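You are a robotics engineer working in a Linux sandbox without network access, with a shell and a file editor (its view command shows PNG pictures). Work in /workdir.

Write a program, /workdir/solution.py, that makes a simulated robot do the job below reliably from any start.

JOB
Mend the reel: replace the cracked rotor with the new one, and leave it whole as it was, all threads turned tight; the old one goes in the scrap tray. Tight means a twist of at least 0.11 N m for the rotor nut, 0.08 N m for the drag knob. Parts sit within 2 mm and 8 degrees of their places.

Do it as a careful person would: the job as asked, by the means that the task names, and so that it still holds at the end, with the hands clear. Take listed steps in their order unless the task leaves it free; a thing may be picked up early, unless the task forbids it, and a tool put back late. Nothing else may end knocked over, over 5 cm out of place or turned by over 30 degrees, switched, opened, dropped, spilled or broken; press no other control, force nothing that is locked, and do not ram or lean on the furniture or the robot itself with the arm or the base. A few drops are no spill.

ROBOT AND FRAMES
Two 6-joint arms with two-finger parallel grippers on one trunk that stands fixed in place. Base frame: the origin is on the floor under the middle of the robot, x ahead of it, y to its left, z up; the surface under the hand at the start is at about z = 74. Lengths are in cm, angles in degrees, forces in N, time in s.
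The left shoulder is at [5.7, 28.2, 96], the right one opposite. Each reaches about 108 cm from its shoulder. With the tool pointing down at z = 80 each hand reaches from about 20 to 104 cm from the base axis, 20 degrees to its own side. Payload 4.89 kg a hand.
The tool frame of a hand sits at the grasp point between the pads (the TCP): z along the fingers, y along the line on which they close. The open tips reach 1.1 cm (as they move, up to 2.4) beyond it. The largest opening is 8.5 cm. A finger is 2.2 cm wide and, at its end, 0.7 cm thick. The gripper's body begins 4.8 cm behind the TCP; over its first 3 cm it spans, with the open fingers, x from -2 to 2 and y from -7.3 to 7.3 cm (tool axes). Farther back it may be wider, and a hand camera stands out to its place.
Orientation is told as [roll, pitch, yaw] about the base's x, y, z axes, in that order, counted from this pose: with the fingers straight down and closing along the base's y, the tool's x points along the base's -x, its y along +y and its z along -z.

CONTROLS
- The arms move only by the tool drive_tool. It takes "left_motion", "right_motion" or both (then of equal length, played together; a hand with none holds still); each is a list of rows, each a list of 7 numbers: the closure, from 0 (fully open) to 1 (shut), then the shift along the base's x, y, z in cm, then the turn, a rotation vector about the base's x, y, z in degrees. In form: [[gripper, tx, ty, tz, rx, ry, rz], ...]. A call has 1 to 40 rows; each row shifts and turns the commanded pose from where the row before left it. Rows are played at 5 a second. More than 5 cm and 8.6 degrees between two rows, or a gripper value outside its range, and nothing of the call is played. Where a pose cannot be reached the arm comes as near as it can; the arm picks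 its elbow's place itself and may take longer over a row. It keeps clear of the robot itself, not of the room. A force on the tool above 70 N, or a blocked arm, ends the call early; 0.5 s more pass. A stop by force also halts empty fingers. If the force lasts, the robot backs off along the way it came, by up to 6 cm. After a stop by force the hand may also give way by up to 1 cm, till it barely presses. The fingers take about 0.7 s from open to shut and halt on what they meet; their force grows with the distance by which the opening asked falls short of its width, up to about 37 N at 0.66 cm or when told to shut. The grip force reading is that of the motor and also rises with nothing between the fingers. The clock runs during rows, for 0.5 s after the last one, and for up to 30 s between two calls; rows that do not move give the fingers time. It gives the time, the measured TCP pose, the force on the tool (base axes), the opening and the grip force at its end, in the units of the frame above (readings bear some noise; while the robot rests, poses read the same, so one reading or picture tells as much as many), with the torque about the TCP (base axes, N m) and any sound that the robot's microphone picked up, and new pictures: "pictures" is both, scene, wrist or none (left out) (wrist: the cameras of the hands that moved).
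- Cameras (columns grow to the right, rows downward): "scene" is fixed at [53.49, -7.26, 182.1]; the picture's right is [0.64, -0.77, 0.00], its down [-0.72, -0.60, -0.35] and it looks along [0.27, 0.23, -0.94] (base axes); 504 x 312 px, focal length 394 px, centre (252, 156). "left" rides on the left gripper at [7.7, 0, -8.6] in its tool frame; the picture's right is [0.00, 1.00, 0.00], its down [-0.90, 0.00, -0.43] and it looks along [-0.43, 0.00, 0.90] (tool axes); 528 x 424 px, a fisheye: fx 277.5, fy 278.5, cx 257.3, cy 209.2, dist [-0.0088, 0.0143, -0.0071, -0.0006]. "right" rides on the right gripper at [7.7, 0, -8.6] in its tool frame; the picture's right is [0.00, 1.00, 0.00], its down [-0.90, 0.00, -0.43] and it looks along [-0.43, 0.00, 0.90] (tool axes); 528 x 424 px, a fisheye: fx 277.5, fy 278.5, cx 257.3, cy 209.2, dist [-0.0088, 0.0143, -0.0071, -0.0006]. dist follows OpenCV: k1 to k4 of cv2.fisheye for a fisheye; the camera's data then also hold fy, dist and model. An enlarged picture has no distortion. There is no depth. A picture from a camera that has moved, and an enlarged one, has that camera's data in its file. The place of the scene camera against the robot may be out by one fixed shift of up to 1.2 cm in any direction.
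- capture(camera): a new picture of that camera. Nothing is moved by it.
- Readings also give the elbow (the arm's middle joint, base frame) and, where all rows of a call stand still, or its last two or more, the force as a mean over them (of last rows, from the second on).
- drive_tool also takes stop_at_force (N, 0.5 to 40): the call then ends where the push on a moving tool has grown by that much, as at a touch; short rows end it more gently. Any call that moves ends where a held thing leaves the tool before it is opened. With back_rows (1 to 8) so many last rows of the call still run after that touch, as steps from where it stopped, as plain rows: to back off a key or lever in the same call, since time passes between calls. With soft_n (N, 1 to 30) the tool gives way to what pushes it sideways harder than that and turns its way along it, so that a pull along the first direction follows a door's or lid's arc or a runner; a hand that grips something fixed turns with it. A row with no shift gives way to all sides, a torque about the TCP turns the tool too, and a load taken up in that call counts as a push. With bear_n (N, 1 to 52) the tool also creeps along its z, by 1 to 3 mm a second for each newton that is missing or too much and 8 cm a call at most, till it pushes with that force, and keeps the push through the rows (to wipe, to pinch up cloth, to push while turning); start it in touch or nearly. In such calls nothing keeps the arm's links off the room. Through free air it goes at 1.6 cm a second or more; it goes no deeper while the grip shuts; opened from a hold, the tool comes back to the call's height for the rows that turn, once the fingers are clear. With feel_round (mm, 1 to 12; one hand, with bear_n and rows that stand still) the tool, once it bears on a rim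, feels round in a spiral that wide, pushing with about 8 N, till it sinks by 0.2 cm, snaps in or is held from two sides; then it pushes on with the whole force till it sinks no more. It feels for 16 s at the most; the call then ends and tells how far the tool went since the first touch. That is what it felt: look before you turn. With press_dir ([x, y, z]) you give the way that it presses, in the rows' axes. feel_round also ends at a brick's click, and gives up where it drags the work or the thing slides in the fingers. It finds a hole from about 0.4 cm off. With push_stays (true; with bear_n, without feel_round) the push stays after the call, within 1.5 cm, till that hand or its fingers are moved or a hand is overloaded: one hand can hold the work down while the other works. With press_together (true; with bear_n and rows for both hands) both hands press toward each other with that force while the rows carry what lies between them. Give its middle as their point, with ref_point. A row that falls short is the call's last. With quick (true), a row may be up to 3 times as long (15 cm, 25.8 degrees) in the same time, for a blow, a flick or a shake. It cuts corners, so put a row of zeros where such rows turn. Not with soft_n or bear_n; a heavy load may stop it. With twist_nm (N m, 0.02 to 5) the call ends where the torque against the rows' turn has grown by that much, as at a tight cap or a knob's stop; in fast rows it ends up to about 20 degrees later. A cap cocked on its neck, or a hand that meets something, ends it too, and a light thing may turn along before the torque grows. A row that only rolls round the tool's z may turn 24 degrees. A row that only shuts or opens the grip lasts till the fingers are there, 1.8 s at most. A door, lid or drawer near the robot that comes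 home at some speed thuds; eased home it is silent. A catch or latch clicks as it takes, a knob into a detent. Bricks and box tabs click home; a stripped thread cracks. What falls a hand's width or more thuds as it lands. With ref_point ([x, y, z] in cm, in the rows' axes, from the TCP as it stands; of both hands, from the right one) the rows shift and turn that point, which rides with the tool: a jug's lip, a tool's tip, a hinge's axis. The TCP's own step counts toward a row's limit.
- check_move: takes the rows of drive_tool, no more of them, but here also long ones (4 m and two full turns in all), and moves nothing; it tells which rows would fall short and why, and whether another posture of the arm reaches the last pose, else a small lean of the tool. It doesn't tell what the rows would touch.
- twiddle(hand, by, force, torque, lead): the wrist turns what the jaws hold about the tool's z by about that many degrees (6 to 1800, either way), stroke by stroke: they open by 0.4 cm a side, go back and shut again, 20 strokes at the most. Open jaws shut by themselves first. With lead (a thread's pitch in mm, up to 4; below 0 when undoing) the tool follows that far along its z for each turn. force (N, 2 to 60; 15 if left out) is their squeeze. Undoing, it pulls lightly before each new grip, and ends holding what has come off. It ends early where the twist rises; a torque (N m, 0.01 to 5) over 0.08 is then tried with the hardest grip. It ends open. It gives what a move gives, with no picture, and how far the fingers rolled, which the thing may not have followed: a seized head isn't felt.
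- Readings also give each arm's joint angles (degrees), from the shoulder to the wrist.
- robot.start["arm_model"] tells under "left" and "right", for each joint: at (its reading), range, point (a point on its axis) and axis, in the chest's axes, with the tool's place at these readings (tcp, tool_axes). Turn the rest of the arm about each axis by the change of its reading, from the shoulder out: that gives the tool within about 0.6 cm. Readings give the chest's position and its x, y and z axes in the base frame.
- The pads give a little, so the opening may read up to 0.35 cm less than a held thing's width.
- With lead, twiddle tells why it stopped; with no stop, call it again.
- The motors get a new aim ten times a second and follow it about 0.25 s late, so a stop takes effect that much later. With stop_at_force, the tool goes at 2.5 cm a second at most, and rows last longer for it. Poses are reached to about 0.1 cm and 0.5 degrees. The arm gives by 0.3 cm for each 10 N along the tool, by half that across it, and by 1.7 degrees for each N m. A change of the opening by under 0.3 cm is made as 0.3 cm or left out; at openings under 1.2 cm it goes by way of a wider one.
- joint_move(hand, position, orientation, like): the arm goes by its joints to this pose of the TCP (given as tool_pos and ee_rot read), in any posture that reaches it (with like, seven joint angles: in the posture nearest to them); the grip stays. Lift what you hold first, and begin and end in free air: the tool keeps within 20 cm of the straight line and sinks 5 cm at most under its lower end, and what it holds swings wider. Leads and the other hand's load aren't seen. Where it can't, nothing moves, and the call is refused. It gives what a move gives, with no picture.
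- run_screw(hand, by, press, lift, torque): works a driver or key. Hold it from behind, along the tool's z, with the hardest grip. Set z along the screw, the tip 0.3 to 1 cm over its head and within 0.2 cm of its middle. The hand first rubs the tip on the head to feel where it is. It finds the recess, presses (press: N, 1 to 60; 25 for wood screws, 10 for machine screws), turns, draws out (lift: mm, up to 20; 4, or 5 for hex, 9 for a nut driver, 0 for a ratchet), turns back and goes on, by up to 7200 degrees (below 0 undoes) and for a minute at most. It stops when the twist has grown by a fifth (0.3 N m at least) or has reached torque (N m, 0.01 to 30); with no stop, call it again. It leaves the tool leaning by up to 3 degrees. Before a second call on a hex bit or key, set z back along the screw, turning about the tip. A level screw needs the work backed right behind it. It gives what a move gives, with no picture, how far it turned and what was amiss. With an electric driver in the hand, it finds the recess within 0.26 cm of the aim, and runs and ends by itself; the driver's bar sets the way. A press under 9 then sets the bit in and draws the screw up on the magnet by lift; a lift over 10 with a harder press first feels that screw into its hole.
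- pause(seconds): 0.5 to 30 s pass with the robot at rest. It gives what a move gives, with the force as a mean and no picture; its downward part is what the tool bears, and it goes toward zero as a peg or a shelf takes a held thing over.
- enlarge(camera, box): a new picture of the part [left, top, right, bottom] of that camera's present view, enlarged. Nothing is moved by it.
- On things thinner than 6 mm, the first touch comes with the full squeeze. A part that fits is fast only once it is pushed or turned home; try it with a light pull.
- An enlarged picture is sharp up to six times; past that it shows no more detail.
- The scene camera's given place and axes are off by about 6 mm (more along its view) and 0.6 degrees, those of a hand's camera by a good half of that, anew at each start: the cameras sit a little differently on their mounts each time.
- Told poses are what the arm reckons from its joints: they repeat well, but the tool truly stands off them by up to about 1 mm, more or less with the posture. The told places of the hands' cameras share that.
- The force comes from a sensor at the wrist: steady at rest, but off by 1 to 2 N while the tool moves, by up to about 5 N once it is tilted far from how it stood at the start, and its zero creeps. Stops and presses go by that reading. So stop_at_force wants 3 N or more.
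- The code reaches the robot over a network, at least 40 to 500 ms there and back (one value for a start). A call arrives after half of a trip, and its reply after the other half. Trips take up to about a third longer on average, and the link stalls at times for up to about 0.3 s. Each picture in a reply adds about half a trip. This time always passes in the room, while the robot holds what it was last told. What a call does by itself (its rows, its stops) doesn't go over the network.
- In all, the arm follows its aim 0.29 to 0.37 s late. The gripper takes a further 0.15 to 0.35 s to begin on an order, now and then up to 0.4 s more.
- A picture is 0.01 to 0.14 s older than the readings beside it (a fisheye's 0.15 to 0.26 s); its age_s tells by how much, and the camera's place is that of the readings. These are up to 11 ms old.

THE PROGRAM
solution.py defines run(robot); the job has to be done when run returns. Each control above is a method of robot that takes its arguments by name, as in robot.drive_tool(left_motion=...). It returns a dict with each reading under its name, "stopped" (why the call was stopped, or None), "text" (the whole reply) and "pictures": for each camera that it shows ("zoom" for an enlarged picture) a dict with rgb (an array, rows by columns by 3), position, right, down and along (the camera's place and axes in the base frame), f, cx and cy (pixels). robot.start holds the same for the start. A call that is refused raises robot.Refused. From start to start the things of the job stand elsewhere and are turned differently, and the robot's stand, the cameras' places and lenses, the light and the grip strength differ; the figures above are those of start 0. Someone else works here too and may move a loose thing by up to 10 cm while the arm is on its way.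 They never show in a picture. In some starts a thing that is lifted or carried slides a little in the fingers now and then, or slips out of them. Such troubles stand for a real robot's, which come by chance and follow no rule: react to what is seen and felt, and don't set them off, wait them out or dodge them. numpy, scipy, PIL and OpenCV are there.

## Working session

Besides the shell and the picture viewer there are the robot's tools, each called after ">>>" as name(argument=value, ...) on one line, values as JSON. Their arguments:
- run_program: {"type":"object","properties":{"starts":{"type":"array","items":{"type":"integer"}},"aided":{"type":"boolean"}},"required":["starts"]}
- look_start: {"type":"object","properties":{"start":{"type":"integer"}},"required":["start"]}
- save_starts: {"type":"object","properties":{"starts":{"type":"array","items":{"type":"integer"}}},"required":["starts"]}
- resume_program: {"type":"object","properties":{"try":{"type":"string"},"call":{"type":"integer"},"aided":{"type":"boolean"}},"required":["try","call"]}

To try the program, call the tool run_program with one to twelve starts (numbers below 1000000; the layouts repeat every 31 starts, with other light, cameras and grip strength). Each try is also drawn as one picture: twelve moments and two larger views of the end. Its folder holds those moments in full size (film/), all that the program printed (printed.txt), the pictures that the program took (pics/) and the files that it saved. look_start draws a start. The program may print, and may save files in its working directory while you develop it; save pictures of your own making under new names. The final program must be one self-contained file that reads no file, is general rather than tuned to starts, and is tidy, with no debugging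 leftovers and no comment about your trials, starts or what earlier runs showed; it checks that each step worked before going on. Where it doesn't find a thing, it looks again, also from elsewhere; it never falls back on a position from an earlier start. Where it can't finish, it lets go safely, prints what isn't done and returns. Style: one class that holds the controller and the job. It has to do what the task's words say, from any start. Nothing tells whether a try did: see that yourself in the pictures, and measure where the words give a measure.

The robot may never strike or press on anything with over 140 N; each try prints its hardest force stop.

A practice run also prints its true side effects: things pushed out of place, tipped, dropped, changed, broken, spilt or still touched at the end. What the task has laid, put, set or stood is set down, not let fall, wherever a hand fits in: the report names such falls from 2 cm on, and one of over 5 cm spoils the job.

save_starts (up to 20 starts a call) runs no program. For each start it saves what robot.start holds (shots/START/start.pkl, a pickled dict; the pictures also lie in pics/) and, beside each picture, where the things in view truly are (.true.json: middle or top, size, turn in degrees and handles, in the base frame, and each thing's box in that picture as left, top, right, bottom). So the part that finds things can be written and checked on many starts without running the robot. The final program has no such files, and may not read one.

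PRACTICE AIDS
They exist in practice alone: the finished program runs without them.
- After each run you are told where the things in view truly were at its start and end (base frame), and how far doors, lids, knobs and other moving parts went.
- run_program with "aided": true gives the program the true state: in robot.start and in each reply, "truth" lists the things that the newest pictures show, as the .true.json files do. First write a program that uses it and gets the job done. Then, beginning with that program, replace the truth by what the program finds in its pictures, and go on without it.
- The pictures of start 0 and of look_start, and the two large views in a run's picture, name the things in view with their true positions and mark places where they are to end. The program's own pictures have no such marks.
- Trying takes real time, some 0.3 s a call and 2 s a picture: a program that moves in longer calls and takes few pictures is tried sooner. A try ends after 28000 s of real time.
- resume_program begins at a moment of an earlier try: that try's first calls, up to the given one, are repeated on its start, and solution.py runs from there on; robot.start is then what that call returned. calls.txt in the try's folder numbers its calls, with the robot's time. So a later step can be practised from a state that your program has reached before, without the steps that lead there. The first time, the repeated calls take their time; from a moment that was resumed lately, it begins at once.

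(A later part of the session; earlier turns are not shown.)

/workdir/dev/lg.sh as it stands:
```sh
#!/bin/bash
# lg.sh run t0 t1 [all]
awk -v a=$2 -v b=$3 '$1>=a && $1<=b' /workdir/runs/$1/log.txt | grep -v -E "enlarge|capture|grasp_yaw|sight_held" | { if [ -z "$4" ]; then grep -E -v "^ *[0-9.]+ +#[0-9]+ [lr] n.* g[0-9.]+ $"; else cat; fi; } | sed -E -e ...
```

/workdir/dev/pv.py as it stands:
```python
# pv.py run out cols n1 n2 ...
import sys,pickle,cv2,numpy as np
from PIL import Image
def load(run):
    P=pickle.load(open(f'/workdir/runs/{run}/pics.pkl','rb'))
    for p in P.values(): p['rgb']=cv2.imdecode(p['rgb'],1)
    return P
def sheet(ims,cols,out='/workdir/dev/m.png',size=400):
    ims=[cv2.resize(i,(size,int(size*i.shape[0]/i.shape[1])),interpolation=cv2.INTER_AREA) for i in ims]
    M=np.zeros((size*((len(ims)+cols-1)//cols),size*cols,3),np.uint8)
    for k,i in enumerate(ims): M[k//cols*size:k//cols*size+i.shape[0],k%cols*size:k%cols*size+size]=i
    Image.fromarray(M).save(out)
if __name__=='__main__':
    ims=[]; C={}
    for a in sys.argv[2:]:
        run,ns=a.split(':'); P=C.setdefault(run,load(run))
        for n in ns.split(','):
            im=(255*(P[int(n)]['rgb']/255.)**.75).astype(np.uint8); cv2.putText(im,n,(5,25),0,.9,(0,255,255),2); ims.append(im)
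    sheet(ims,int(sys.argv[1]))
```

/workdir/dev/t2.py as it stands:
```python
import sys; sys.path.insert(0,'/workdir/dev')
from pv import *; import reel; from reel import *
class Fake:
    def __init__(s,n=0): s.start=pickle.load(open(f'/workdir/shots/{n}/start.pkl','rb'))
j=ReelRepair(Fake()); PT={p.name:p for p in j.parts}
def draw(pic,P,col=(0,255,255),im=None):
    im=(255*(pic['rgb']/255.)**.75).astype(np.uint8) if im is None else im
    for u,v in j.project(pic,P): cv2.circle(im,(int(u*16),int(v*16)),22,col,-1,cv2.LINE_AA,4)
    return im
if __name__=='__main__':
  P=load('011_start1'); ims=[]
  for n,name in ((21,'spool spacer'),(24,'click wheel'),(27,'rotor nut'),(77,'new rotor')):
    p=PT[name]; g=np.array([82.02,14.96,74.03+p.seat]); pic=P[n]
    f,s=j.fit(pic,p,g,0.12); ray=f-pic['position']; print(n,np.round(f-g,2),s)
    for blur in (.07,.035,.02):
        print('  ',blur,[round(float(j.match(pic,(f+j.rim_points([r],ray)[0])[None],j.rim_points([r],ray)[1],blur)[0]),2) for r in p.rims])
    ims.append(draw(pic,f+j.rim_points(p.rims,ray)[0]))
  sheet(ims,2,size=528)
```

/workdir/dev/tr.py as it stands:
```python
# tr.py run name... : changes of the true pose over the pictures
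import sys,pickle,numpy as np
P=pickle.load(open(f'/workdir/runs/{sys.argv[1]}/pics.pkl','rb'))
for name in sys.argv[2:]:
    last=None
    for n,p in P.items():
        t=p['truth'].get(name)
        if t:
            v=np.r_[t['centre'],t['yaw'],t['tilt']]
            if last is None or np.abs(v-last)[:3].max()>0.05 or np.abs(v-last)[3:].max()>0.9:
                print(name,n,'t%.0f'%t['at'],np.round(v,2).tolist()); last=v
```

```bash
cd /workdir; W=190 dev/lg.sh 013_start8 325 400 | head -70
```

```text
 325.4 #125 l n16 sf4.0 p[50.26,-2.48,79.57] e[0.01,0.02,0.8] r[-0.3,0.1,0.2] F[-0.4,-0.2,0.7] Mz-0.01 w4.16 g38.1 stop 16  FORCE
 328.2 < set_down -> True 
 328.2 < lay_aside -> True 
 332.2 > take (cracked rotor) 
 332.2 > approach (cracked rotor) 
 335.9 < fit (cracked rotor,[50.28,-2.49,73.99],1.50) -> ([50.08,-2.23,73.99],0.65) T cracked rotor [50.26,-2.59] z74.0 hd97.0 tilt0
 335.9 > calibrate (cracked rotor,[50.08,-2.23,73.99]) 
 338.2 < fit (cracked rotor,[50.08,-2.23,73.99],1.50) {depth=0.80} -> ([50.15,-2.24,73.99],0.60) T cracked rotor [50.26,-2.59] z74.0 hd97.0 tilt0
 340.4 < fit (cracked rotor,[50.08,-2.23,73.99],1.50) {depth=0.80} -> ([50.09,-2.23,74.03],0.64) T cracked rotor [50.26,-2.59] z74.0 hd97.0 tilt0
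 342.5 < fit (cracked rotor,[50.08,-2.23,73.99],1.50) {depth=0.80} -> ([50.08,-2.23,73.99],0.64) T cracked rotor [50.26,-2.59] z74.0 hd97.0 tilt0
 345.5 < fit (cracked rotor,[50.08,-2.23,73.99],1.50) {depth=0.80} -> ([50.13,-2.94,73.95],0.64) T cracked rotor [50.26,-2.59] z74.0 hd97.0 tilt0
 349.4 < fit (cracked rotor,[50.08,-2.23,73.99],1.50) {depth=0.80} -> ([50.72,-2.55,73.91],0.65) T cracked rotor [50.26,-2.59] z74.0 hd97.0 tilt0
 349.4 < calibrate -> [50.32,-2.57,73.99] [-0.39,-0.36,-0.09,-0.04,0.44,-0.06]
 349.4 < bail_heading ([50.32,-2.57,73.99]) -> 95.00 T rotor [70.88,24.96] z74.0 hd107.0 tilt0 T cracked rotor [50.26,-2.59] z74.0 hd97.0 tilt0
 353.8 < fit (cracked rotor,[50.32,-2.57,73.99],0.60) -> ([51.02,-3.22,73.99],0.08) T cracked rotor [50.29,-7.8] z74.0 hd94.0 tilt0
 353.8 < approach -> False 
 353.8 < take -> False {offset=[-0.03,0.02,5.58],force=0.60,sight=[-0.03,0.02,5.58],turn=91.20}
 353.8 > recover (cracked rotor) 
 357.8 LOST {'name': 'cracked rotor','centre': [50.2,-6.5,77.1],'size': [9.0,8.0,6.2],'yaw': -176.0,'tilt': 0,'foot_top_z': [74.0,80.2],'at': 357.8}
 357.8 > find (cracked rotor) 
 359.4 > spot (cracked rotor,73.99) 
 359.4 < spot -> None 
 359.4 > search (cracked rotor,<lambda>) 
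 362.6 > spot (cracked rotor,73.99) 
 362.6 < fit (cracked rotor,[68.75,19.5,73.99],0.60) -> ([68.8,19.62,73.99],0.24) T cracked rotor [50.29,-7.8] z74.0 hd94.0 tilt0
 362.6 < fit (cracked rotor,[56.0,-54.5,73.99],0.60) -> ([56.08,-54.55,73.99],0.22) T cracked rotor [50.29,-7.8] z74.0 hd94.0 tilt0
 362.6 < fit (cracked rotor,[56.5,-50.75,73.99],0.60) -> ([56.12,-50.71,73.99],0.15) T cracked rotor [50.29,-7.8] z74.0 hd94.0 tilt0
 362.6 < spot -> None 
 366.1 > spot (cracked rotor,73.99) 
 366.1 < fit (cracked rotor,[68.0,21.5,73.99],0.60) -> ([68.24,21.37,73.99],0.17) T cracked rotor [50.29,-7.8] z74.0 hd94.0 tilt0
 366.1 < fit (cracked rotor,[69.5,22.0,73.99],0.60) -> ([69.23,21.91,73.99],0.16) T cracked rotor [50.29,-7.8] z74.0 hd94.0 tilt0
 366.1 < fit (cracked rotor,[81.75,17.0,73.99],0.60) -> ([82.3,17.57,73.99],0.20) T cracked rotor [50.29,-7.8] z74.0 hd94.0 tilt0
 366.1 < spot -> None 
 370.4 > spot (cracked rotor,73.99) 
 370.4 < fit (cracked rotor,[80.5,-1.0,73.99],0.60) -> ([81.06,-0.29,73.99],0.21) T cracked rotor [50.29,-7.8] z74.0 hd94.0 tilt0
 370.4 < fit (cracked rotor,[73.5,-12.0,73.99],0.60) -> ([73.13,-11.89,73.99],0.17) T cracked rotor [50.29,-7.8] z74.0 hd94.0 tilt0
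 370.4 < fit (cracked rotor,[83.0,-4.0,73.99],0.60) -> ([83.73,-3.9,73.99],0.19) T cracked rotor [50.29,-7.8] z74.0 hd94.0 tilt0
 370.4 < spot -> None 
 374.3 > spot (cracked rotor,73.99) 
 374.3 < fit (cracked rotor,[67.25,20.5,73.99],0.60) -> ([67.06,20.7,73.99],0.19) T cracked rotor [50.29,-7.8] z74.0 hd94.0 tilt0
 374.3 < fit (cracked rotor,[68.5,21.5,73.99],0.60) -> ([68.7,20.86,73.99],0.19) T cracked rotor [50.29,-7.8] z74.0 hd94.0 tilt0
 374.3 < fit (cracked rotor,[66.25,21.75,73.99],0.60) -> ([66.36,21.65,73.99],0.06) T cracked rotor [50.29,-7.8] z74.0 hd94.0 tilt0
 374.3 < spot -> None 
 381.5 > spot (cracked rotor,73.99) 
 381.5 < fit (cracked rotor,[99.75,18.5,73.99],0.60) -> ([100.08,18.62,73.99],0.22) T cracked rotor [50.29,-7.8] z74.0 hd94.0 tilt0
 381.5 < fit (cracked rotor,[56.5,10.5,73.99],0.60) -> ([56.42,9.99,73.99],0.08) T cracked rotor [50.29,-7.8] z74.0 hd94.0 tilt0
 381.5 < fit (cracked rotor,[96.0,17.25,73.99],0.60) -> ([96.5,16.97,73.99],0.11) T cracked rotor [50.29,-7.8] z74.0 hd94.0 tilt0
 381.5 < spot -> None 
 385.1 > spot (cracked rotor,73.99) 
 385.1 < fit (cracked rotor,[81.75,17.25,73.99],0.60) -> ([82.23,17.75,73.99],0.21) T cracked rotor [50.29,-7.8] z74.0 hd94.0 tilt0
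 385.1 < fit (cracked rotor,[81.5,10.25,73.99],0.60) -> ([82.24,10.7,73.99],0.17) T cracked rotor [50.29,-7.8] z74.0 hd94.0 tilt0
 385.1 < fit (cracked rotor,[93.5,10.75,73.99],0.60) -> ([93.41,10.47,73.99],0.11) T cracked rotor [50.29,-7.8] z74.0 hd94.0 tilt0
 385.1 < spot -> None 
 389.4 > spot (cracked rotor,73.99) 
 389.4 < fit (cracked rotor,[81.75,14.5,73.99],0.60) -> ([81.87,14.49,73.99],0.18) T cracked rotor [50.29,-7.8] z74.0 hd94.0 tilt0
 389.4 < fit (cracked rotor,[55.75,11.5,73.99],0.60) -> ([55.38,11.56,73.99],0.11) T cracked rotor [50.29,-7.8] z74.0 hd94.0 tilt0
 389.4 < fit (cracked rotor,[68.25,26.5,73.99],0.60) -> ([68.59,26.72,73.99],0.13) T cracked rotor [50.29,-7.8] z74.0 hd94.0 tilt0
 389.4 < spot -> None 
 393.3 > spot (cracked rotor,73.99) 
 393.3 < fit (cracked rotor,[49.5,-6.5,73.99],0.60) -> ([49.85,-6.65,73.99],0.15) T cracked rotor [50.29,-7.8] z74.0 hd94.0 tilt0
 393.3 < fit (cracked rotor,[38.75,47.25,73.99],0.60) -> ([39.11,47.87,73.99],0.14) T cracked rotor [50.29,-7.8] z74.0 hd94.0 tilt0
 393.3 < fit (cracked rotor,[38.5,-10.0,73.99],0.60) -> ([38.55,-9.55,73.99],0.09) T cracked rotor [50.29,-7.8] z74.0 hd94.0 tilt0
 393.3 < spot -> None 
 393.3 > withdraw () 
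 398.6 < withdraw -> None 
```

```bash
cd /workdir; grep -n "> transfer\|held thing left" runs/013_start4/log.txt | cut -c1-100; grep -c "held thing left" runs/013_start0/log.txt runs/013_start8/log.txt; grep "> transfer" runs/013_start0/log.txt | cut -c1-70
```

```text
49:  35.6 > transfer (drag knob,g) 
87: 139.0 > transfer (spool,g) 
112: 170.2 > transfer (spool spacer,g) 
133: 194.3 > transfer (click wheel,g) 
155: 221.8 > transfer (rotor nut,g) 
194: 325.6 > transfer (cracked rotor,g) 
282: 415.1 > transfer (new rotor,g) 
339: 473.4 > transfer (rotor nut,g) 
418: 597.3 > transfer (click wheel,g) 
728: 842.3     #396 l n16 {'stop_at_force': 4.0} p[59.23, 14.25, 79.93] e[-0.02, 0.0, 4.16] r[-0.2, 
runs/013_start0/log.txt:1
runs/013_start8/log.txt:0
  36.5 > transfer (drag knob,g) 
 142.0 > transfer (spool,g) 
 175.1 > transfer (spool spacer,g) 
 199.9 > transfer (click wheel,g) 
 227.5 > transfer (rotor nut,g) 
 330.8 > transfer (cracked rotor,g) 
 422.5 > transfer (new rotor,g) 
 479.9 > transfer (rotor nut,g) 
 634.4 > transfer (click wheel,g) 
 672.1 > transfer (spool spacer,g) 
 709.4 > transfer (spool,g) 
 746.7 > transfer (drag knob,g) 
```

```bash
cd /workdir; W=175 dev/lg.sh 013_start4 597 700 | head -80
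```

```text
 597.3 < fit (rotor nut,[82.0,5.01,87.27],0.20) -> ([82.04,5.02,87.27],0.61) T rotor nut [82.0,5.0] z87.2 hd93.0 tilt0
 597.3 < find_on_shaft -> True 
 597.3 < seated -> True 
 597.3 < mount -> True 
 597.3 < transfer -> None 
 597.3 > transfer (click wheel,g) 
 597.3 > take (click wheel) 
 597.3 > approach (click wheel) 
 600.7 < fit (click wheel,[59.3,14.3,74.07],1.50) -> ([59.32,14.28,74.07],0.59) T click wheel [59.3,14.3] z74.0 hd180.0 tilt0
 605.8 < fit (click wheel,[59.32,14.28,74.07],0.60) -> ([59.29,14.27,74.07],0.58) T click wheel [59.3,14.3] z74.0 hd180.0 tilt0
 605.8 < approach -> True 
 612.9 < fit (click wheel,[59.29,14.27,74.07],0.60) -> ([59.29,14.27,74.07],0.56) T click wheel [59.3,14.2] z74.0 hd180.0 tilt0
 612.9 < fit (click wheel,[59.29,14.27,74.07],0.60) {depth=1.20} -> ([59.5,14.27,73.83],0.63) T click wheel [59.3,14.3] z74.0 hd180.0 tilt0
 615.7 < take -> True {offset=[-0.01,0.0,2.52],force=0.90,sight=[-0.22,0.01,2.76],turn=-0.40}
 615.7 > mount (click wheel) 
 621.6 > has_slid (click wheel) 
 621.6 < fit (click wheel,[81.98,4.96,95.54],0.60) {depth=1.20} -> ([82.51,4.99,94.98],0.51) T click wheel [82.0,5.0] z95.5 hd180.0 tilt0
 621.6 < has_slid -> True 
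 621.6 < mount -> False 
 621.6 > recover (click wheel) 
 621.6 > lay_aside (click wheel) 
 621.6 < free_spot (click wheel,{'left'}) -> [59.25,14.25] 
 625.6 > set_down (click wheel,[59.25,14.25],74.07) 
 630.9 #264 l n16 sf4.0 p[59.26,14.2,76.59] e[0.01,-0.05,0.8] r[0.0,0.0,0.9] F[-0.4,-0.9,1.1] Mz0.01 w2.29 g36.0 stop 16  FORCE
 634.3 < set_down -> True 
 634.3 < lay_aside -> True 
 634.3 < recover -> None 
 634.3 > take (click wheel) 
 634.3 > approach (click wheel) 
 636.3 < fit (click wheel,[59.27,14.2,74.07],1.50) -> ([59.3,14.22,74.07],0.59) T click wheel [59.3,14.2] z74.0 hd180.0 tilt0
 641.1 < fit (click wheel,[59.3,14.22,74.07],0.60) -> ([59.27,14.19,74.07],0.58) T click wheel [59.3,14.2] z74.0 hd180.0 tilt0
 641.1 < approach -> True 
 648.0 < fit (click wheel,[59.27,14.19,74.07],0.60) -> ([59.24,14.23,74.07],0.57) T click wheel [59.3,14.2] z74.0 hd180.0 tilt0
 648.0 < fit (click wheel,[59.24,14.23,74.07],0.60) {depth=1.20} -> ([59.48,14.23,73.79],0.65) T click wheel [59.3,14.2] z74.0 hd180.0 tilt0
 650.9 < take -> True {offset=[0.04,0.02,2.53],force=0.30,sight=[-0.2,0.02,2.81],turn=0.40}
 650.9 > mount (click wheel) 
 656.8 > has_slid (click wheel) 
 656.8 < fit (click wheel,[81.95,5.02,95.53],0.60) {depth=1.20} -> ([82.43,5.04,94.97],0.53) T click wheel [82.0,5.0] z95.5 hd180.0 tilt0
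 656.8 < has_slid -> True 
 656.8 < mount -> False 
 656.8 > recover (click wheel) 
 656.8 > lay_aside (click wheel) 
 656.8 < free_spot (click wheel,{'left'}) -> [59.25,14.25] 
 660.9 > set_down (click wheel,[59.25,14.25],74.07) 
 666.2 #286 l n16 sf4.0 p[59.28,14.26,76.58] e[0.03,0.01,0.78] r[0.1,0.1,-0.5] F[-0.5,-0.6,1.1] Mz0.0 w2.29 g36.2 stop 16  FORCE
 669.5 < set_down -> True 
 669.5 < lay_aside -> True 
 669.5 < recover -> None 
 669.5 > take (click wheel) 
 669.5 > approach (click wheel) 
 671.5 < fit (click wheel,[59.24,14.29,74.07],1.50) -> ([59.25,14.28,74.07],0.59) T click wheel [59.2,14.3] z74.0 hd180.0 tilt0
 676.8 < fit (click wheel,[59.25,14.28,74.07],0.60) -> ([59.22,14.3,74.07],0.58) T click wheel [59.2,14.3] z74.0 hd180.0 tilt0
 676.8 < approach -> True 
 683.9 < fit (click wheel,[59.22,14.3,74.07],0.60) -> ([59.24,14.32,74.07],0.58) T click wheel [59.2,14.3] z74.0 hd180.0 tilt0
 683.9 < fit (click wheel,[59.24,14.32,74.07],0.60) {depth=1.20} -> ([59.44,14.32,73.83],0.64) T click wheel [59.2,14.3] z74.0 hd180.0 tilt0
 686.7 < take -> True {offset=[-0.0,0.01,2.55],force=0.90,sight=[-0.21,0.02,2.79],turn=-0.10}
 686.7 > mount (click wheel) 
 692.6 > has_slid (click wheel) 
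 692.6 < fit (click wheel,[82.0,5.04,95.48],0.60) {depth=1.20} -> ([82.46,5.04,94.92],0.52) T click wheel [82.0,5.0] z95.4 hd180.0 tilt0
 692.6 < has_slid -> True 
 692.6 < mount -> False 
 692.6 > recover (click wheel) 
 692.6 > lay_aside (click wheel) 
 692.6 < free_spot (click wheel,{'left'}) -> [59.25,14.25] 
 696.7 > set_down (click wheel,[59.25,14.25],74.07) 
```

```bash
cd /workdir; W=175 dev/lg.sh 013_start0 634 747 | head -80; python3 dev/tr.py 013_start0 "click wheel" "spool spacer" spool rotor; python3 dev/tr.py 013_start4 "click wheel"
```

```text
 634.4 < fit (rotor nut,[81.94,14.96,87.19],0.20) -> ([81.96,14.95,87.19],0.66) T rotor nut [82.0,15.0] z87.2 hd77.0 tilt0
 634.4 < find_on_shaft -> True 
 634.4 < seated -> True 
 634.4 < mount -> True 
 634.4 < transfer -> None 
 634.4 > transfer (click wheel,g) 
 634.4 > take (click wheel) 
 634.4 > approach (click wheel) 
 638.0 < fit (click wheel,[55.54,21.95,73.99],1.50) -> ([55.47,21.9,73.99],0.54) T click wheel [55.6,22.0] z74.0 hd180.0 tilt0
 643.3 < fit (click wheel,[55.47,21.9,73.99],0.60) -> ([55.55,21.94,73.99],0.55) T click wheel [55.6,22.0] z74.0 hd180.0 tilt0
 643.3 < approach -> True 
 650.8 < fit (click wheel,[55.55,21.94,73.99],0.60) -> ([55.54,21.93,73.99],0.55) T click wheel [55.6,21.9] z74.0 hd180.0 tilt0
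 650.8 < fit (click wheel,[55.54,21.93,73.99],0.60) {depth=1.20} -> ([55.82,21.93,73.63],0.62) T click wheel [55.6,21.9] z74.0 hd180.0 tilt0
 653.8 < take -> True {offset=[0.01,-0.01,2.52],force=-0.30,sight=[-0.27,-0.02,2.88],turn=0.00}
 653.8 > mount (click wheel) 
 660.0 > has_slid (click wheel) 
 660.0 < fit (click wheel,[81.96,14.97,95.45],0.60) {depth=1.20} -> ([82.19,14.96,95.09],0.62) T click wheel [82.0,15.0] z95.4 hd180.0 tilt0
 660.0 < has_slid -> False 
 660.0 > slide_on (click wheel) 
 666.8 #284 l n12 sf5 p[81.98,14.99,91.06] e[0.03,0.01,0.55] r[-0.1,0.0,0.0] F[-1.2,0.8,0.2] Mz0.04 w2.27 g36.1 stop 12  FORCE
 666.8 < slide_on -> True 
 670.1 > seated (click wheel) 
 670.1 > find_on_shaft (click wheel) 
 672.1 < fit (click wheel,[81.94,14.96,88.49],0.20) -> ([82.0,14.96,88.49],0.47) T click wheel [82.0,15.0] z88.5 hd180.0 tilt0
 672.1 < find_on_shaft -> True 
 672.1 < seated -> True 
 672.1 < mount -> True 
 672.1 < transfer -> None 
 672.1 > transfer (spool spacer,g) 
 672.1 > take (spool spacer) 
 672.1 > approach (spool spacer) 
 675.6 < fit (spool spacer,[60.28,5.93,73.99],1.50) -> ([60.18,5.91,73.99],0.64) T spool spacer [60.3,6.0] z74.0 hd180.0 tilt0
 680.7 < fit (spool spacer,[60.18,5.91,73.99],0.60) -> ([60.21,5.95,73.99],0.67) T spool spacer [60.3,6.0] z74.0 hd180.0 tilt0
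 680.7 < approach -> True 
 688.3 < fit (spool spacer,[60.21,5.95,73.99],0.60) -> ([60.26,5.94,73.99],0.59) T spool spacer [60.3,5.9] z74.0 hd180.0 tilt0
 688.3 < fit (spool spacer,[60.26,5.94,73.99],0.60) {depth=1.20} -> ([60.26,5.94,73.99],0.60) T spool spacer [60.3,5.9] z74.0 hd180.0 tilt0
 691.3 < take -> True {offset=[-0.04,-0.03,2.64],force=0.20,sight=[-0.04,-0.03,2.64],turn=-0.00}
 691.3 > mount (spool spacer) 
 697.4 > has_slid (spool spacer) 
 697.4 < fit (spool spacer,[82.01,14.97,95.35],0.60) {depth=1.20} -> ([82.02,14.98,95.35],0.59) T spool spacer [82.0,15.0] z95.4 hd180.0 tilt0
 697.4 < has_slid -> False 
 697.4 > slide_on (spool spacer) 
 704.0 #308 l n10 sf5 p[81.9,15.01,92.04] e[-0.0,0.02,0.46] r[-0.1,0.0,0.0] F[0.1,0.1,1.4] Mz0.05 w1.6 g36.7 stop 10  FORCE
 704.0 < slide_on -> True 
 707.3 > seated (spool spacer) 
 707.3 > find_on_shaft (spool spacer) 
 709.4 < fit (spool spacer,[81.94,14.96,89.44],0.20) -> ([81.92,14.96,89.44],0.69) T spool spacer [82.0,15.0] z89.4 hd180.0 tilt0
 709.4 < find_on_shaft -> True 
 709.4 < seated -> True 
 709.4 < mount -> True 
 709.4 < transfer -> None 
 709.4 > transfer (spool,g) 
 709.4 > take (spool) 
 709.4 > approach (spool) 
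 713.3 < fit (spool,[51.24,12.3,73.99],1.50) -> ([51.25,12.24,73.99],0.65) T spool [51.3,12.3] z74.0 hd180.0 tilt0
 718.1 < fit (spool,[51.25,12.24,73.99],0.60) -> ([51.23,12.27,73.99],0.70) T spool [51.3,12.3] z74.0 hd180.0 tilt0
 718.1 < approach -> True 
 726.2 < fit (spool,[51.23,12.27,73.99],0.60) -> ([51.24,12.22,73.99],0.70) T spool [51.3,12.2] z74.0 hd180.0 tilt0
 726.2 < fit (spool,[51.24,12.22,73.99],0.60) {depth=1.20} -> ([51.24,12.22,73.99],0.68) T spool [51.3,12.2] z74.0 hd180.0 tilt0
 729.1 < take -> True {offset=[0.02,-0.05,6.15],force=-0.30,sight=[0.02,-0.05,6.15],turn=-0.00}
 729.1 > mount (spool) 
 735.2 > has_slid (spool) 
 735.2 < fit (spool,[81.9,14.9,94.09],0.60) {depth=1.20} -> ([81.97,14.9,94.05],0.69) T spool [82.0,14.9] z94.1 hd180.0 tilt0
 735.2 < has_slid -> False 
 735.2 > slide_on (spool) 
 741.4 #332 l n8 sf5 p[81.99,15.01,92.28] e[0.03,0.02,0.54] r[0.2,0.0,0.0] F[-0.9,0.7,0.2] Mz0.04 w5.45 g36.7 stop 8  FORCE
 741.4 < slide_on -> True 
 744.6 > seated (spool) 
 744.6 > find_on_shaft (spool) 
 746.7 < fit (spool,[81.94,14.96,86.09],0.20) -> ([82.0,14.99,86.09],0.59) T spool [82.0,15.0] z86.1 hd180.0 tilt0
 746.7 < find_on_shaft -> True 
 746.7 < seated -> True 
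 746.7 < mount -> True 
 746.7 < transfer -> None 
 746.7 > transfer (drag knob,g) 
 746.7 > take (drag knob) 
 746.7 > approach (drag knob) 
click wheel 15 t175 [82.0, 15.0, 89.0, -90.0, 1.0]
click wheel 18 t230 [55.6, 22.0, 74.4, -90.0, 0.0]
click wheel 64 t651 [55.6, 21.9, 74.5, -90.0, 0.0]
click wheel 66 t660 [82.0, 15.0, 95.9, -90.0, 0.0]
click wheel 67 t672 [82.0, 15.0, 89.0, -90.0, 0.0]
spool spacer 15 t175 [82.0, 15.0, 90.0, -90.0, 1.0]
spool spacer 17 t203 [60.3, 6.0, 74.5, -90.0, 0.0]
spool spacer 71 t688 [60.3, 5.9, 74.5, -90.0, 0.0]
spool spacer 73 t697 [82.0, 15.0, 95.9, -90.0, 0.0]
spool spacer 74 t709 [82.0, 15.0, 89.9, -90.0, 0.0]
spool 1 t5 [82.0, 15.0, 89.2, -90.0, 0.0]
spool 15 t175 [51.3, 12.3, 77.1, -90.0, 0.0]
spool 78 t726 [51.3, 12.2, 77.1, -90.0, 0.0]
spool 80 t735 [82.0, 14.9, 97.2, -90.0, 0.0]
spool 81 t747 [82.0, 15.0, 89.2, -90.0, 0.0]
rotor 1 t5 [88.2, 21.9, 77.1, 13.0, 0.0]
rotor 40 t452 [88.2, 21.8, 77.1, 13.0, 0.0]
rotor 43 t463 [80.7, 14.9, 97.2, -90.0, 0.0]
rotor 44 t480 [80.8, 15.0, 86.3, -90.0, 0.0]
rotor 60 t634 [80.8, 14.9, 86.3, -89.0, 0.0]
click wheel 15 t170 [82.0, 5.0, 89.0, -90.0, 0.0]
click wheel 17 t197 [82.0, 5.0, 89.0, -90.0, 1.0]
click wheel 18 t225 [59.3, 14.3, 74.4, -90.0, 0.0]
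click wheel 56 t613 [59.3, 14.2, 74.5, -90.0, 0.0]
click wheel 57 t613 [59.3, 14.3, 74.5, -90.0, 0.0]
click wheel 58 t622 [82.0, 5.0, 95.9, -90.0, 0.0]
click wheel 59 t636 [59.3, 14.2, 74.4, -90.0, 0.0]
click wheel 62 t648 [59.3, 14.2, 74.5, -90.0, 0.0]
click wheel 64 t657 [82.0, 5.0, 95.9, -90.0, 0.0]
click wheel 65 t672 [59.2, 14.3, 74.4, -90.0, 0.0]
click wheel 68 t684 [59.2, 14.3, 74.5, -90.0, 0.0]
click wheel 70 t693 [82.0, 5.0, 95.9, -90.0, 0.0]
click wheel 71 t707 [59.3, 14.2, 74.4, -90.0, 0.0]
click wheel 74 t720 [59.3, 14.2, 74.5, -90.0, 0.0]
click wheel 76 t728 [82.1, 5.0, 96.0, -90.0, 0.0]
click wheel 77 t743 [59.4, 14.2, 74.4, -90.0, 0.0]
click wheel 80 t755 [59.4, 14.2, 74.5, -90.0, 0.0]
click wheel 82 t764 [81.9, 5.0, 95.8, -90.0, 0.0]
click wheel 83 t778 [59.2, 14.2, 74.4, -90.0, 0.0]
click wheel 86 t790 [59.2, 14.2, 74.5, -90.0, 0.0]
click wheel 88 t799 [82.0, 5.0, 95.9, -90.0, 0.0]
click wheel 89 t814 [59.3, 14.2, 74.4, -90.0, 0.0]
click wheel 92 t826 [59.3, 14.2, 74.5, -90.0, 0.0]
click wheel 94 t835 [82.1, 5.0, 96.0, -90.0, 0.0]
click wheel 95 t848 [59.3, 14.4, 74.4, -111.0, 0.0]
click wheel 101 t865 [59.3, 14.4, 74.5, -111.0, 0.0]
click wheel 103 t874 [81.8, 5.0, 95.9, -111.0, 0.0]
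```

```bash
cd /workdir; for r in 013_start0 013_start4; do echo == $r; grep -n "held thing left" runs/$r/log.txt | cut -d: -f1 | while read n; do sed -n "$((n-12)),$((n+22))p" runs/$r/log.txt | grep -v -E "enlarge|capture" | sed -E 's/ +/ /g' | cut -c1-200; echo; done; done
```

```text
== 013_start0
 491.8 #200 l n2 p[65.09, 24.4, 78.14] e[0.04, 0.06, 0.0] r[-0.1, 0.0, 0.1] F[-0.5, 0.1, 0.6] Mz0.01 w3.4 g0.0 
 493.7 #201 l n4 {'stop_at_force': 4.0} p[65.06, 24.38, 76.5] e[0.01, 0.04, -0.04] r[-0.1, 0.0, 0.1] F[-0.1, 1.1, 0.1] Mz0.03 w3.4 g0.1 
 495.5 #202 l n2 p[65.05, 24.38, 76.51] e[0.0, 0.04, -0.03] r[0.0, 0.0, 0.1] F[-0.1, 1.1, 0.6] Mz0.02 w2.45 g36.5 
 495.5 < fit (pic,rotor nut,[65.05, 24.34, 73.99],0.60) -> ([65.1, 24.37, 73.99],0.71) TRUE rotor nut [65.1, 24.4] z74.0 hd290.0 tilt0 cpu0.1
 495.5 < fit (pic,rotor nut,[65.1, 24.37, 73.99],0.60) {depth=1.20} -> ([65.07, 24.37, 74.03],0.71) TRUE rotor nut [65.1, 24.4] z74.0 hd290.0 tilt0 cpu0.1
 495.5 < sight_held (rotor nut,[-0.05, -0.01, 2.52]) -> [-0.02, -0.01, 2.48] cpu0.1
 498.4 #205 l n3 {'stop_at_force': 10} p[65.02, 24.41, 77.49] e[-0.03, 0.07, -0.02] r[-0.1, 0.0, 0.1] F[0.1, 0.5, -1.8] Mz0.0 w2.45 g36.9 
 498.4 < take -> True {offset=[-0.05, -0.01, 2.52],force=0.60,sight=[-0.02, -0.01, 2.48],turn=125.10}
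 498.4 > mount (rotor nut) 
 500.0 #206 l n3 p[65.05, 24.38, 90.9] e[0.0, 0.04, 0.06] r[-0.1, 0.0, 0.1] F[-0.3, 0.4, -1.4] Mz0.0 w2.45 g0.1 
 501.1 #207 l n14 p[65.05, 24.37, 90.86] e[-16.89, 9.41, -7.13] r[0.0, 0.0, 5.3] F[-0.8, -0.1, -1.3] Mz-0.01 w0.0 g28.7 heard: thud | stopped in row 1 (left hand): the held thing left the tool; the co
 501.1 < mount -> False 
 501.1 > recover (rotor nut) 
 502.9 #208 l n1 p[65.06, 24.37, 90.86] e[0.01, 0.0, 0.0] r[-0.1, 0.0, 5.4] F[-0.6, -0.3, -0.9] Mz0.0 w3.4 g0.1 
 504.1 #209 l n1 p[65.06, 24.37, 93.71] e[0.01, 0.0, -0.02] r[-0.1, 0.0, 5.3] F[0.0, 0.3, -0.8] Mz0.0 w3.4 g0.1 
 506.3 #210 l n3 p[65.04, 24.37, 96.0] e[-0.01, 0.0, 0.01] r[-0.1, -0.1, 5.3] F[0.1, 0.9, -0.9] Mz-0.01 w8.53 g0.1 
 506.3 LOST {'name': 'rotor nut', 'centre': [65.2, 24.8, 74.5], 'size': [2.5, 2.5, 1.0], 'yaw': 13.0, 'tilt': 0, 'foot_top_z': [74.0, 75.0], 'at': 506.3}
 506.3 > find (rotor nut) 
 508.5 #212 l n3 p[65.04, 24.36, 95.99] e[-0.01, -0.01, 0.0] r[-0.1, -0.1, 5.3] F[0.1, 0.8, -1.5] Mz-0.01 w8.53 g0.0 
 508.5 > spot (pic,rotor nut,73.99) 
 508.5 < fit (pic,rotor nut,[64.75, 24.5, 73.99],0.60) -> ([65.05, 24.67, 73.99],0.59) TRUE rotor nut [65.2, 24.8] z74.0 hd283.0 tilt0 cpu0.1
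 508.5 < spot -> [65.05, 24.67, 73.99] 
 508.5 < find -> None 
 508.5 < recover -> None 
 508.5 > take (rotor nut) 
 508.5 > approach (rotor nut) 
 511.2 #215 l n2 p[65.06, 24.65, 93.56] e[0.01, -0.02, -0.05] r[-0.1, -0.1, -0.1] F[0.1, 0.7, -0.2] Mz0.02 w8.53 g0.1 
 511.2 < fit (pic,rotor nut,[65.05, 24.67, 73.99],1.50) -> ([65.08, 24.68, 73.99],0.61) TRUE rotor nut [65.2, 24.8] z74.0 hd283.0 tilt0 cpu0.1

== 013_start4
 834.7 > has_slid (click wheel) 
 834.7 < fit (pic,click wheel,[82.04, 5.05, 95.58],0.60) {depth=1.20} -> ([82.55, 5.06, 95.02],0.50) TRUE click wheel [82.1, 5.0] z95.5 hd180.0 tilt0 cpu0.1
 834.7 < sight_held (click wheel,[-0.03, 0.02, 2.5]) -> [-0.54, 0.03, 3.06] cpu0.2
 834.7 < has_slid -> True 
 834.7 < mount -> False 
 834.7 > recover (click wheel) 
 834.7 > lay_aside (click wheel) 
 834.7 < free_spot (click wheel,{'left'}) -> [59.25, 14.25] cpu0.0
 838.8 #394 l n12 p[59.21, 14.25, 84.66] e[-0.04, 0.0, 0.07] r[-0.2, 0.0, 0.0] F[0.0, -0.9, 0.3] Mz0.01 w2.29 g35.9 
 838.8 > set_down (click wheel,[59.25, 14.25],74.07) 
 840.0 #395 l n1 p[59.21, 14.23, 83.55] e[-0.04, -0.02, -0.02] r[-0.2, 0.0, 0.0] F[0.1, -1.2, -0.3] Mz0.02 w2.29 g35.5 
 842.3 #396 l n16 {'stop_at_force': 4.0} p[59.23, 14.25, 79.93] e[-0.02, 0.0, 4.16] r[-0.2, 0.0, 0.0] F[0.1, -0.3, 0.4] Mz0.0 w0.0 g28.5 stopped in row 8 (left hand): the held thing left the tool; the
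 842.3 < set_down -> False 
 842.3 < lay_aside -> False 
 844.0 #397 l n1 p[59.22, 14.24, 79.9] e[-0.01, -0.01, -0.03] r[-0.2, 0.0, 0.0] F[-0.1, -0.2, 0.6] Mz0.02 w3.48 g0.0 
 845.6 #398 l n3 p[59.23, 14.25, 90.1] e[0.0, 0.0, 0.03] r[-0.2, 0.0, 0.0] F[-0.2, -1.1, -1.7] Mz0.0 w3.48 g0.1 
 848.0 #399 l n4 p[59.18, 14.23, 96.09] e[-0.05, -0.02, 0.02] r[-0.2, -0.1, 0.0] F[-0.2, -0.7, -0.6] Mz-0.01 w8.51 g0.0 
 848.0 LOST {'name': 'click wheel', 'centre': [59.3, 14.4, 74.4], 'size': [2.3, 2.3, 0.9], 'yaw': -111.0, 'tilt': 0, 'foot_top_z': [74.0, 74.9], 'at': 848.0}
 848.0 > find (click wheel) 
 850.1 #401 l n3 p[59.18, 14.23, 96.09] e[-0.05, -0.02, 0.02] r[-0.2, -0.1, 0.0] F[-0.3, -0.3, -0.3] Mz-0.02 w8.51 g0.1 
 850.1 > spot (pic,click wheel,74.07) 
 850.1 < fit (pic,click wheel,[59.25, 14.5, 74.07],0.60) -> ([59.29, 14.41, 74.07],0.56) TRUE click wheel [59.3, 14.4] z74.0 hd159.0 tilt0 cpu0.1
 850.1 < spot -> [59.29, 14.41, 74.07] 
 850.1 < find -> None 
 850.1 < recover -> None 
 850.1 > take (click wheel) 
 850.1 > approach (click wheel) 
 852.8 #404 l n3 p[59.25, 14.39, 90.04] e[-0.04, -0.02, -0.03] r[-0.2, -0.1, 0.0] F[-0.6, -1.1, -0.1] Mz0.0 w8.51 g0.1 
 852.8 < fit (pic,click wheel,[59.29, 14.41, 74.07],1.50) -> ([59.29, 14.4, 74.07],0.59) TRUE click wheel [59.3, 14.4] z74.0 hd159.0 tilt0 cpu0.1
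```

```bash
cd /workdir; for r in 013_start0 013_start4; do echo == $r; awk '/> screw_on/{f=1} /< screw_on/{f=0; print} f' runs/$r/log.txt | sed -E -e 's/ +/ /g' -e 's/, /,/g' -e "s/\{'twist_nm': ([0-9.]+)\}/tw\1/" -e 's/ e\[[^]]*\]//' -e 's/p\[[0-9.]+,[0-9.-]+,([0-9.]+)\]/z\1/' -e 's/r\[[0-9.-]+,[0-9.-]+,([0-9.-]+)\]/y\1/' -e 's/F\[[0-9.-]+,[0-9.-]+,([0-9.-]+)\]/F\1/' -e 's/ g[0-9.]+//' -e 's/stopped in row ([0-9]+).*/STOP\1/' | cut -c1-90; done
```

```text
== 013_start0
 548.4 > screw_on (rotor nut) 
 549.6 #237 l n1 z90.4 y154.5 F2.3 Mz0.01 w2.45 
 553.4 #238 l n14 tw0.15 z90.31 y-175.0 F4.3 Mz0.03 w2.4 
 559.7 #239 l n17 z90.19 y154.9 F-0.5 Mz0.02 w2.4 
 563.5 #240 l n14 tw0.15 z90.08 y-175.0 F-0.8 Mz0.03 w2.4 
 568.9 #241 l n17 z90.11 y155.0 F-0.7 Mz0.04 w2.4 
 572.7 #242 l n14 tw0.15 z90.01 y-175.0 F2.3 Mz0.04 w2.4 
 578.5 #243 l n17 z89.96 y155.2 F-1.1 Mz0.03 w2.4 
 582.4 #244 l n14 tw0.15 z89.87 y-175.5 F-0.9 Mz0.03 w2.4 
 588.2 #245 l n17 z90.03 y155.1 F-0.4 Mz0.03 w2.45 
 592.0 #246 l n14 tw0.15 z89.93 y-175.3 F2.2 Mz0.04 w2.45 
 597.8 #247 l n17 z89.8 y155.3 F-0.8 Mz0.02 w2.45 
 601.5 #248 l n13 tw0.15 z89.73 y-138.6 F2.8 Mz0.03 w2.45 
 604.1 #249 l n8 tw0.08 z89.72 y-175.0 F2.1 Mz0.05 w2.45 
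 609.9 #250 l n17 z89.77 y155.1 F-1.3 Mz0.03 w2.45 
 617.9 #251 l n40 tw0.08 z89.72 y-9.9 F0.7 Mz-0.09 w2.45 STOP36
 619.2 #252 l n1 z89.72 y-12.2 F0.1 Mz0.14 w2.45 
 620.5 #253 l n1 z89.72 y-14.5 F-0.5 Mz0.15 w2.45 
 621.7 #254 l n1 z89.72 y-17.0 F-1.0 Mz0.17 w2.4 
 622.9 #255 l n1 z89.72 y-19.4 F-1.2 Mz0.19 w2.4 
 624.1 #256 l n1 z89.72 y-21.7 F-1.0 Mz0.22 w2.4 
 625.3 #257 l n1 z89.71 y-24.4 F-0.9 Mz0.21 w2.4 
 626.5 #258 l n1 z89.71 y-27.1 F-0.9 Mz0.22 w2.4 
 627.8 #259 l n1 z89.71 y-29.3 F-0.4 Mz0.26 w2.4 
 629.0 #260 l n1 z89.71 y-31.9 F-0.6 Mz0.39 w2.45 
 629.0 < screw_on -> True 
 777.8 > screw_on (drag knob) 
 779.0 #357 l n1 z95.52 y154.9 F1.8 Mz0.05 w3.75 
 782.8 #358 l n14 tw0.15 z95.41 y-174.9 F2.4 Mz0.05 w3.75 
 789.9 #359 l n17 z95.37 y155.1 F-0.7 Mz0.03 w3.75 
 793.7 #360 l n14 tw0.15 z95.27 y-174.8 F1.5 Mz0.05 w3.75 
 799.7 #361 l n17 z95.28 y155.1 F1.3 Mz0.02 w3.75 
 803.6 #362 l n14 tw0.15 z95.19 y-175.1 F1.2 Mz0.05 w3.75 
 809.2 #363 l n17 z95.17 y155.3 F-1.1 Mz0.01 w3.75 
 813.2 #364 l n14 tw0.15 z95.07 y-175.5 F1.7 Mz0.04 w3.75 
 819.8 #365 l n17 z95.02 y155.1 F-0.4 Mz0.03 w3.75 
 823.7 #366 l n14 tw0.15 z94.93 y-175.1 F1.6 Mz0.05 w3.75 
 830.5 #367 l n17 z95.06 y155.1 F0.9 Mz0.03 w3.75 
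 834.1 #368 l n13 tw0.15 z94.98 y-138.6 F1.1 Mz0.05 w3.75 
 836.7 #369 l n8 tw0.08 z94.97 y-174.9 F0.6 Mz0.04 w3.75 
 843.4 #370 l n17 z94.85 y155.4 F-0.1 Mz0.05 w3.73 
 851.2 #371 l n40 tw0.08 z94.81 y-6.0 F-1.0 Mz-0.07 w3.73 STOP34
 852.4 #372 l n1 z94.81 y-7.8 F-1.2 Mz0.15 w3.73 
 853.7 #373 l n1 z94.81 y-10.2 F-0.7 Mz0.16 w3.73 
 854.9 #374 l n1 z94.81 y-12.9 F-0.8 Mz0.19 w3.73 
 856.1 #375 l n1 z94.81 y-15.2 F-1.2 Mz0.19 w3.73 
 857.4 #376 l n1 z94.81 y-18.0 F-0.9 Mz0.18 w3.73 
 858.6 #377 l n1 z94.82 y-19.6 F-0.9 Mz0.67 w3.73 
 858.6 < screw_on -> True 
== 013_start4
 506.7 > screw_on (rotor nut) 
 507.9 #213 l n1 z90.46 y147.8 F3.4 Mz0.01 w2.49 
 511.7 #214 l n14 tw0.15 z90.4 y178.3 F2.7 Mz0.03 w2.49 
 517.8 #215 l n17 z90.35 y148.4 F0.1 Mz0.01 w2.49 
 521.6 #216 l n14 tw0.15 z90.28 y177.8 F2.9 Mz0.03 w2.49 
 527.2 #217 l n17 z90.16 y148.7 F0.9 Mz0.01 w2.49 
 531.0 #218 l n14 tw0.15 z90.06 y177.9 F2.8 Mz0.03 w2.49 
 536.3 #219 l n17 z90.03 y148.1 F-0.3 Mz0.02 w2.49 
 540.1 #220 l n14 tw0.15 z89.95 y178.3 F-0.5 Mz0.03 w2.49 
 545.7 #221 l n17 z90.11 y148.2 F0.0 Mz0.02 w2.49 
 549.4 #222 l n14 tw0.15 z90.01 y178.0 F2.9 Mz0.03 w2.49 
 555.0 #223 l n17 z89.85 y148.6 F0.1 Mz0.03 w2.49 
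 558.5 #224 l n13 tw0.15 z89.77 y-144.6 F2.3 Mz0.03 w2.49 
 561.1 #225 l n8 tw0.08 z89.76 y178.3 F0.2 Mz0.03 w2.49 
 566.9 #226 l n17 z89.88 y148.1 F-0.1 Mz0.0 w2.49 
 576.6 #227 l n40 tw0.08 z89.84 y-11.7 F0.4 Mz-0.08 w2.49 STOP35
 577.8 #228 l n1 z89.84 y-13.4 F-0.6 Mz0.11 w2.49 
 578.9 #229 l n1 z89.84 y-15.9 F0.4 Mz0.12 w2.49 
 580.1 #230 l n1 z89.83 y-18.5 F0.0 Mz0.13 w2.49 
 581.3 #231 l n1 z89.83 y-20.8 F0.1 Mz0.16 w2.49 
 582.5 #232 l n1 z89.83 y-23.2 F-0.4 Mz0.18 w2.49 
 583.6 #233 l n1 z89.83 y-26.0 F0.0 Mz0.2 w2.49 
 584.8 #234 l n1 z89.83 y-28.3 F-0.3 Mz0.18 w2.49 
 586.0 #235 l n1 z89.83 y-31.1 F-0.4 Mz0.07 w2.44 
 587.1 #236 l n1 z89.83 y-33.5 F-0.3 Mz0.14 w2.44 
 588.3 #237 l n1 z89.83 y-35.7 F0.1 Mz0.21 w2.44 
 589.5 #238 l n1 z89.83 y-38.4 F-0.2 Mz0.2 w2.44 
 590.6 #239 l n1 z89.83 y-40.7 F0.4 Mz0.2 w2.44 
 591.8 #240 l n1 z89.83 y-43.1 F-0.2 Mz0.31 w2.4 
 591.8 < screw_on -> True 
```

```bash
cd /workdir/dev; cat > t3.py <<'E'
from t2 import *
P=load('013_start8'); ims=[]
W=[(n,p) for n,p in P.items() if p['rgb'].shape[:2]==(424,528) and p['truth'] and list(p['truth'].values())[0]['at']>358]
for n,pic in W[:9]:
    im=draw(pic,np.array([[50.29,-7.8,78]])); cv2.putText(im,f"{n} {np.round(pic['pose'][:3]).tolist()}",(5,20),0,.6,(0,255,255),2); ims.append(im)
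sheet(ims,3,size=480)
E
python3 t3.py
```

```text
(no output)
```

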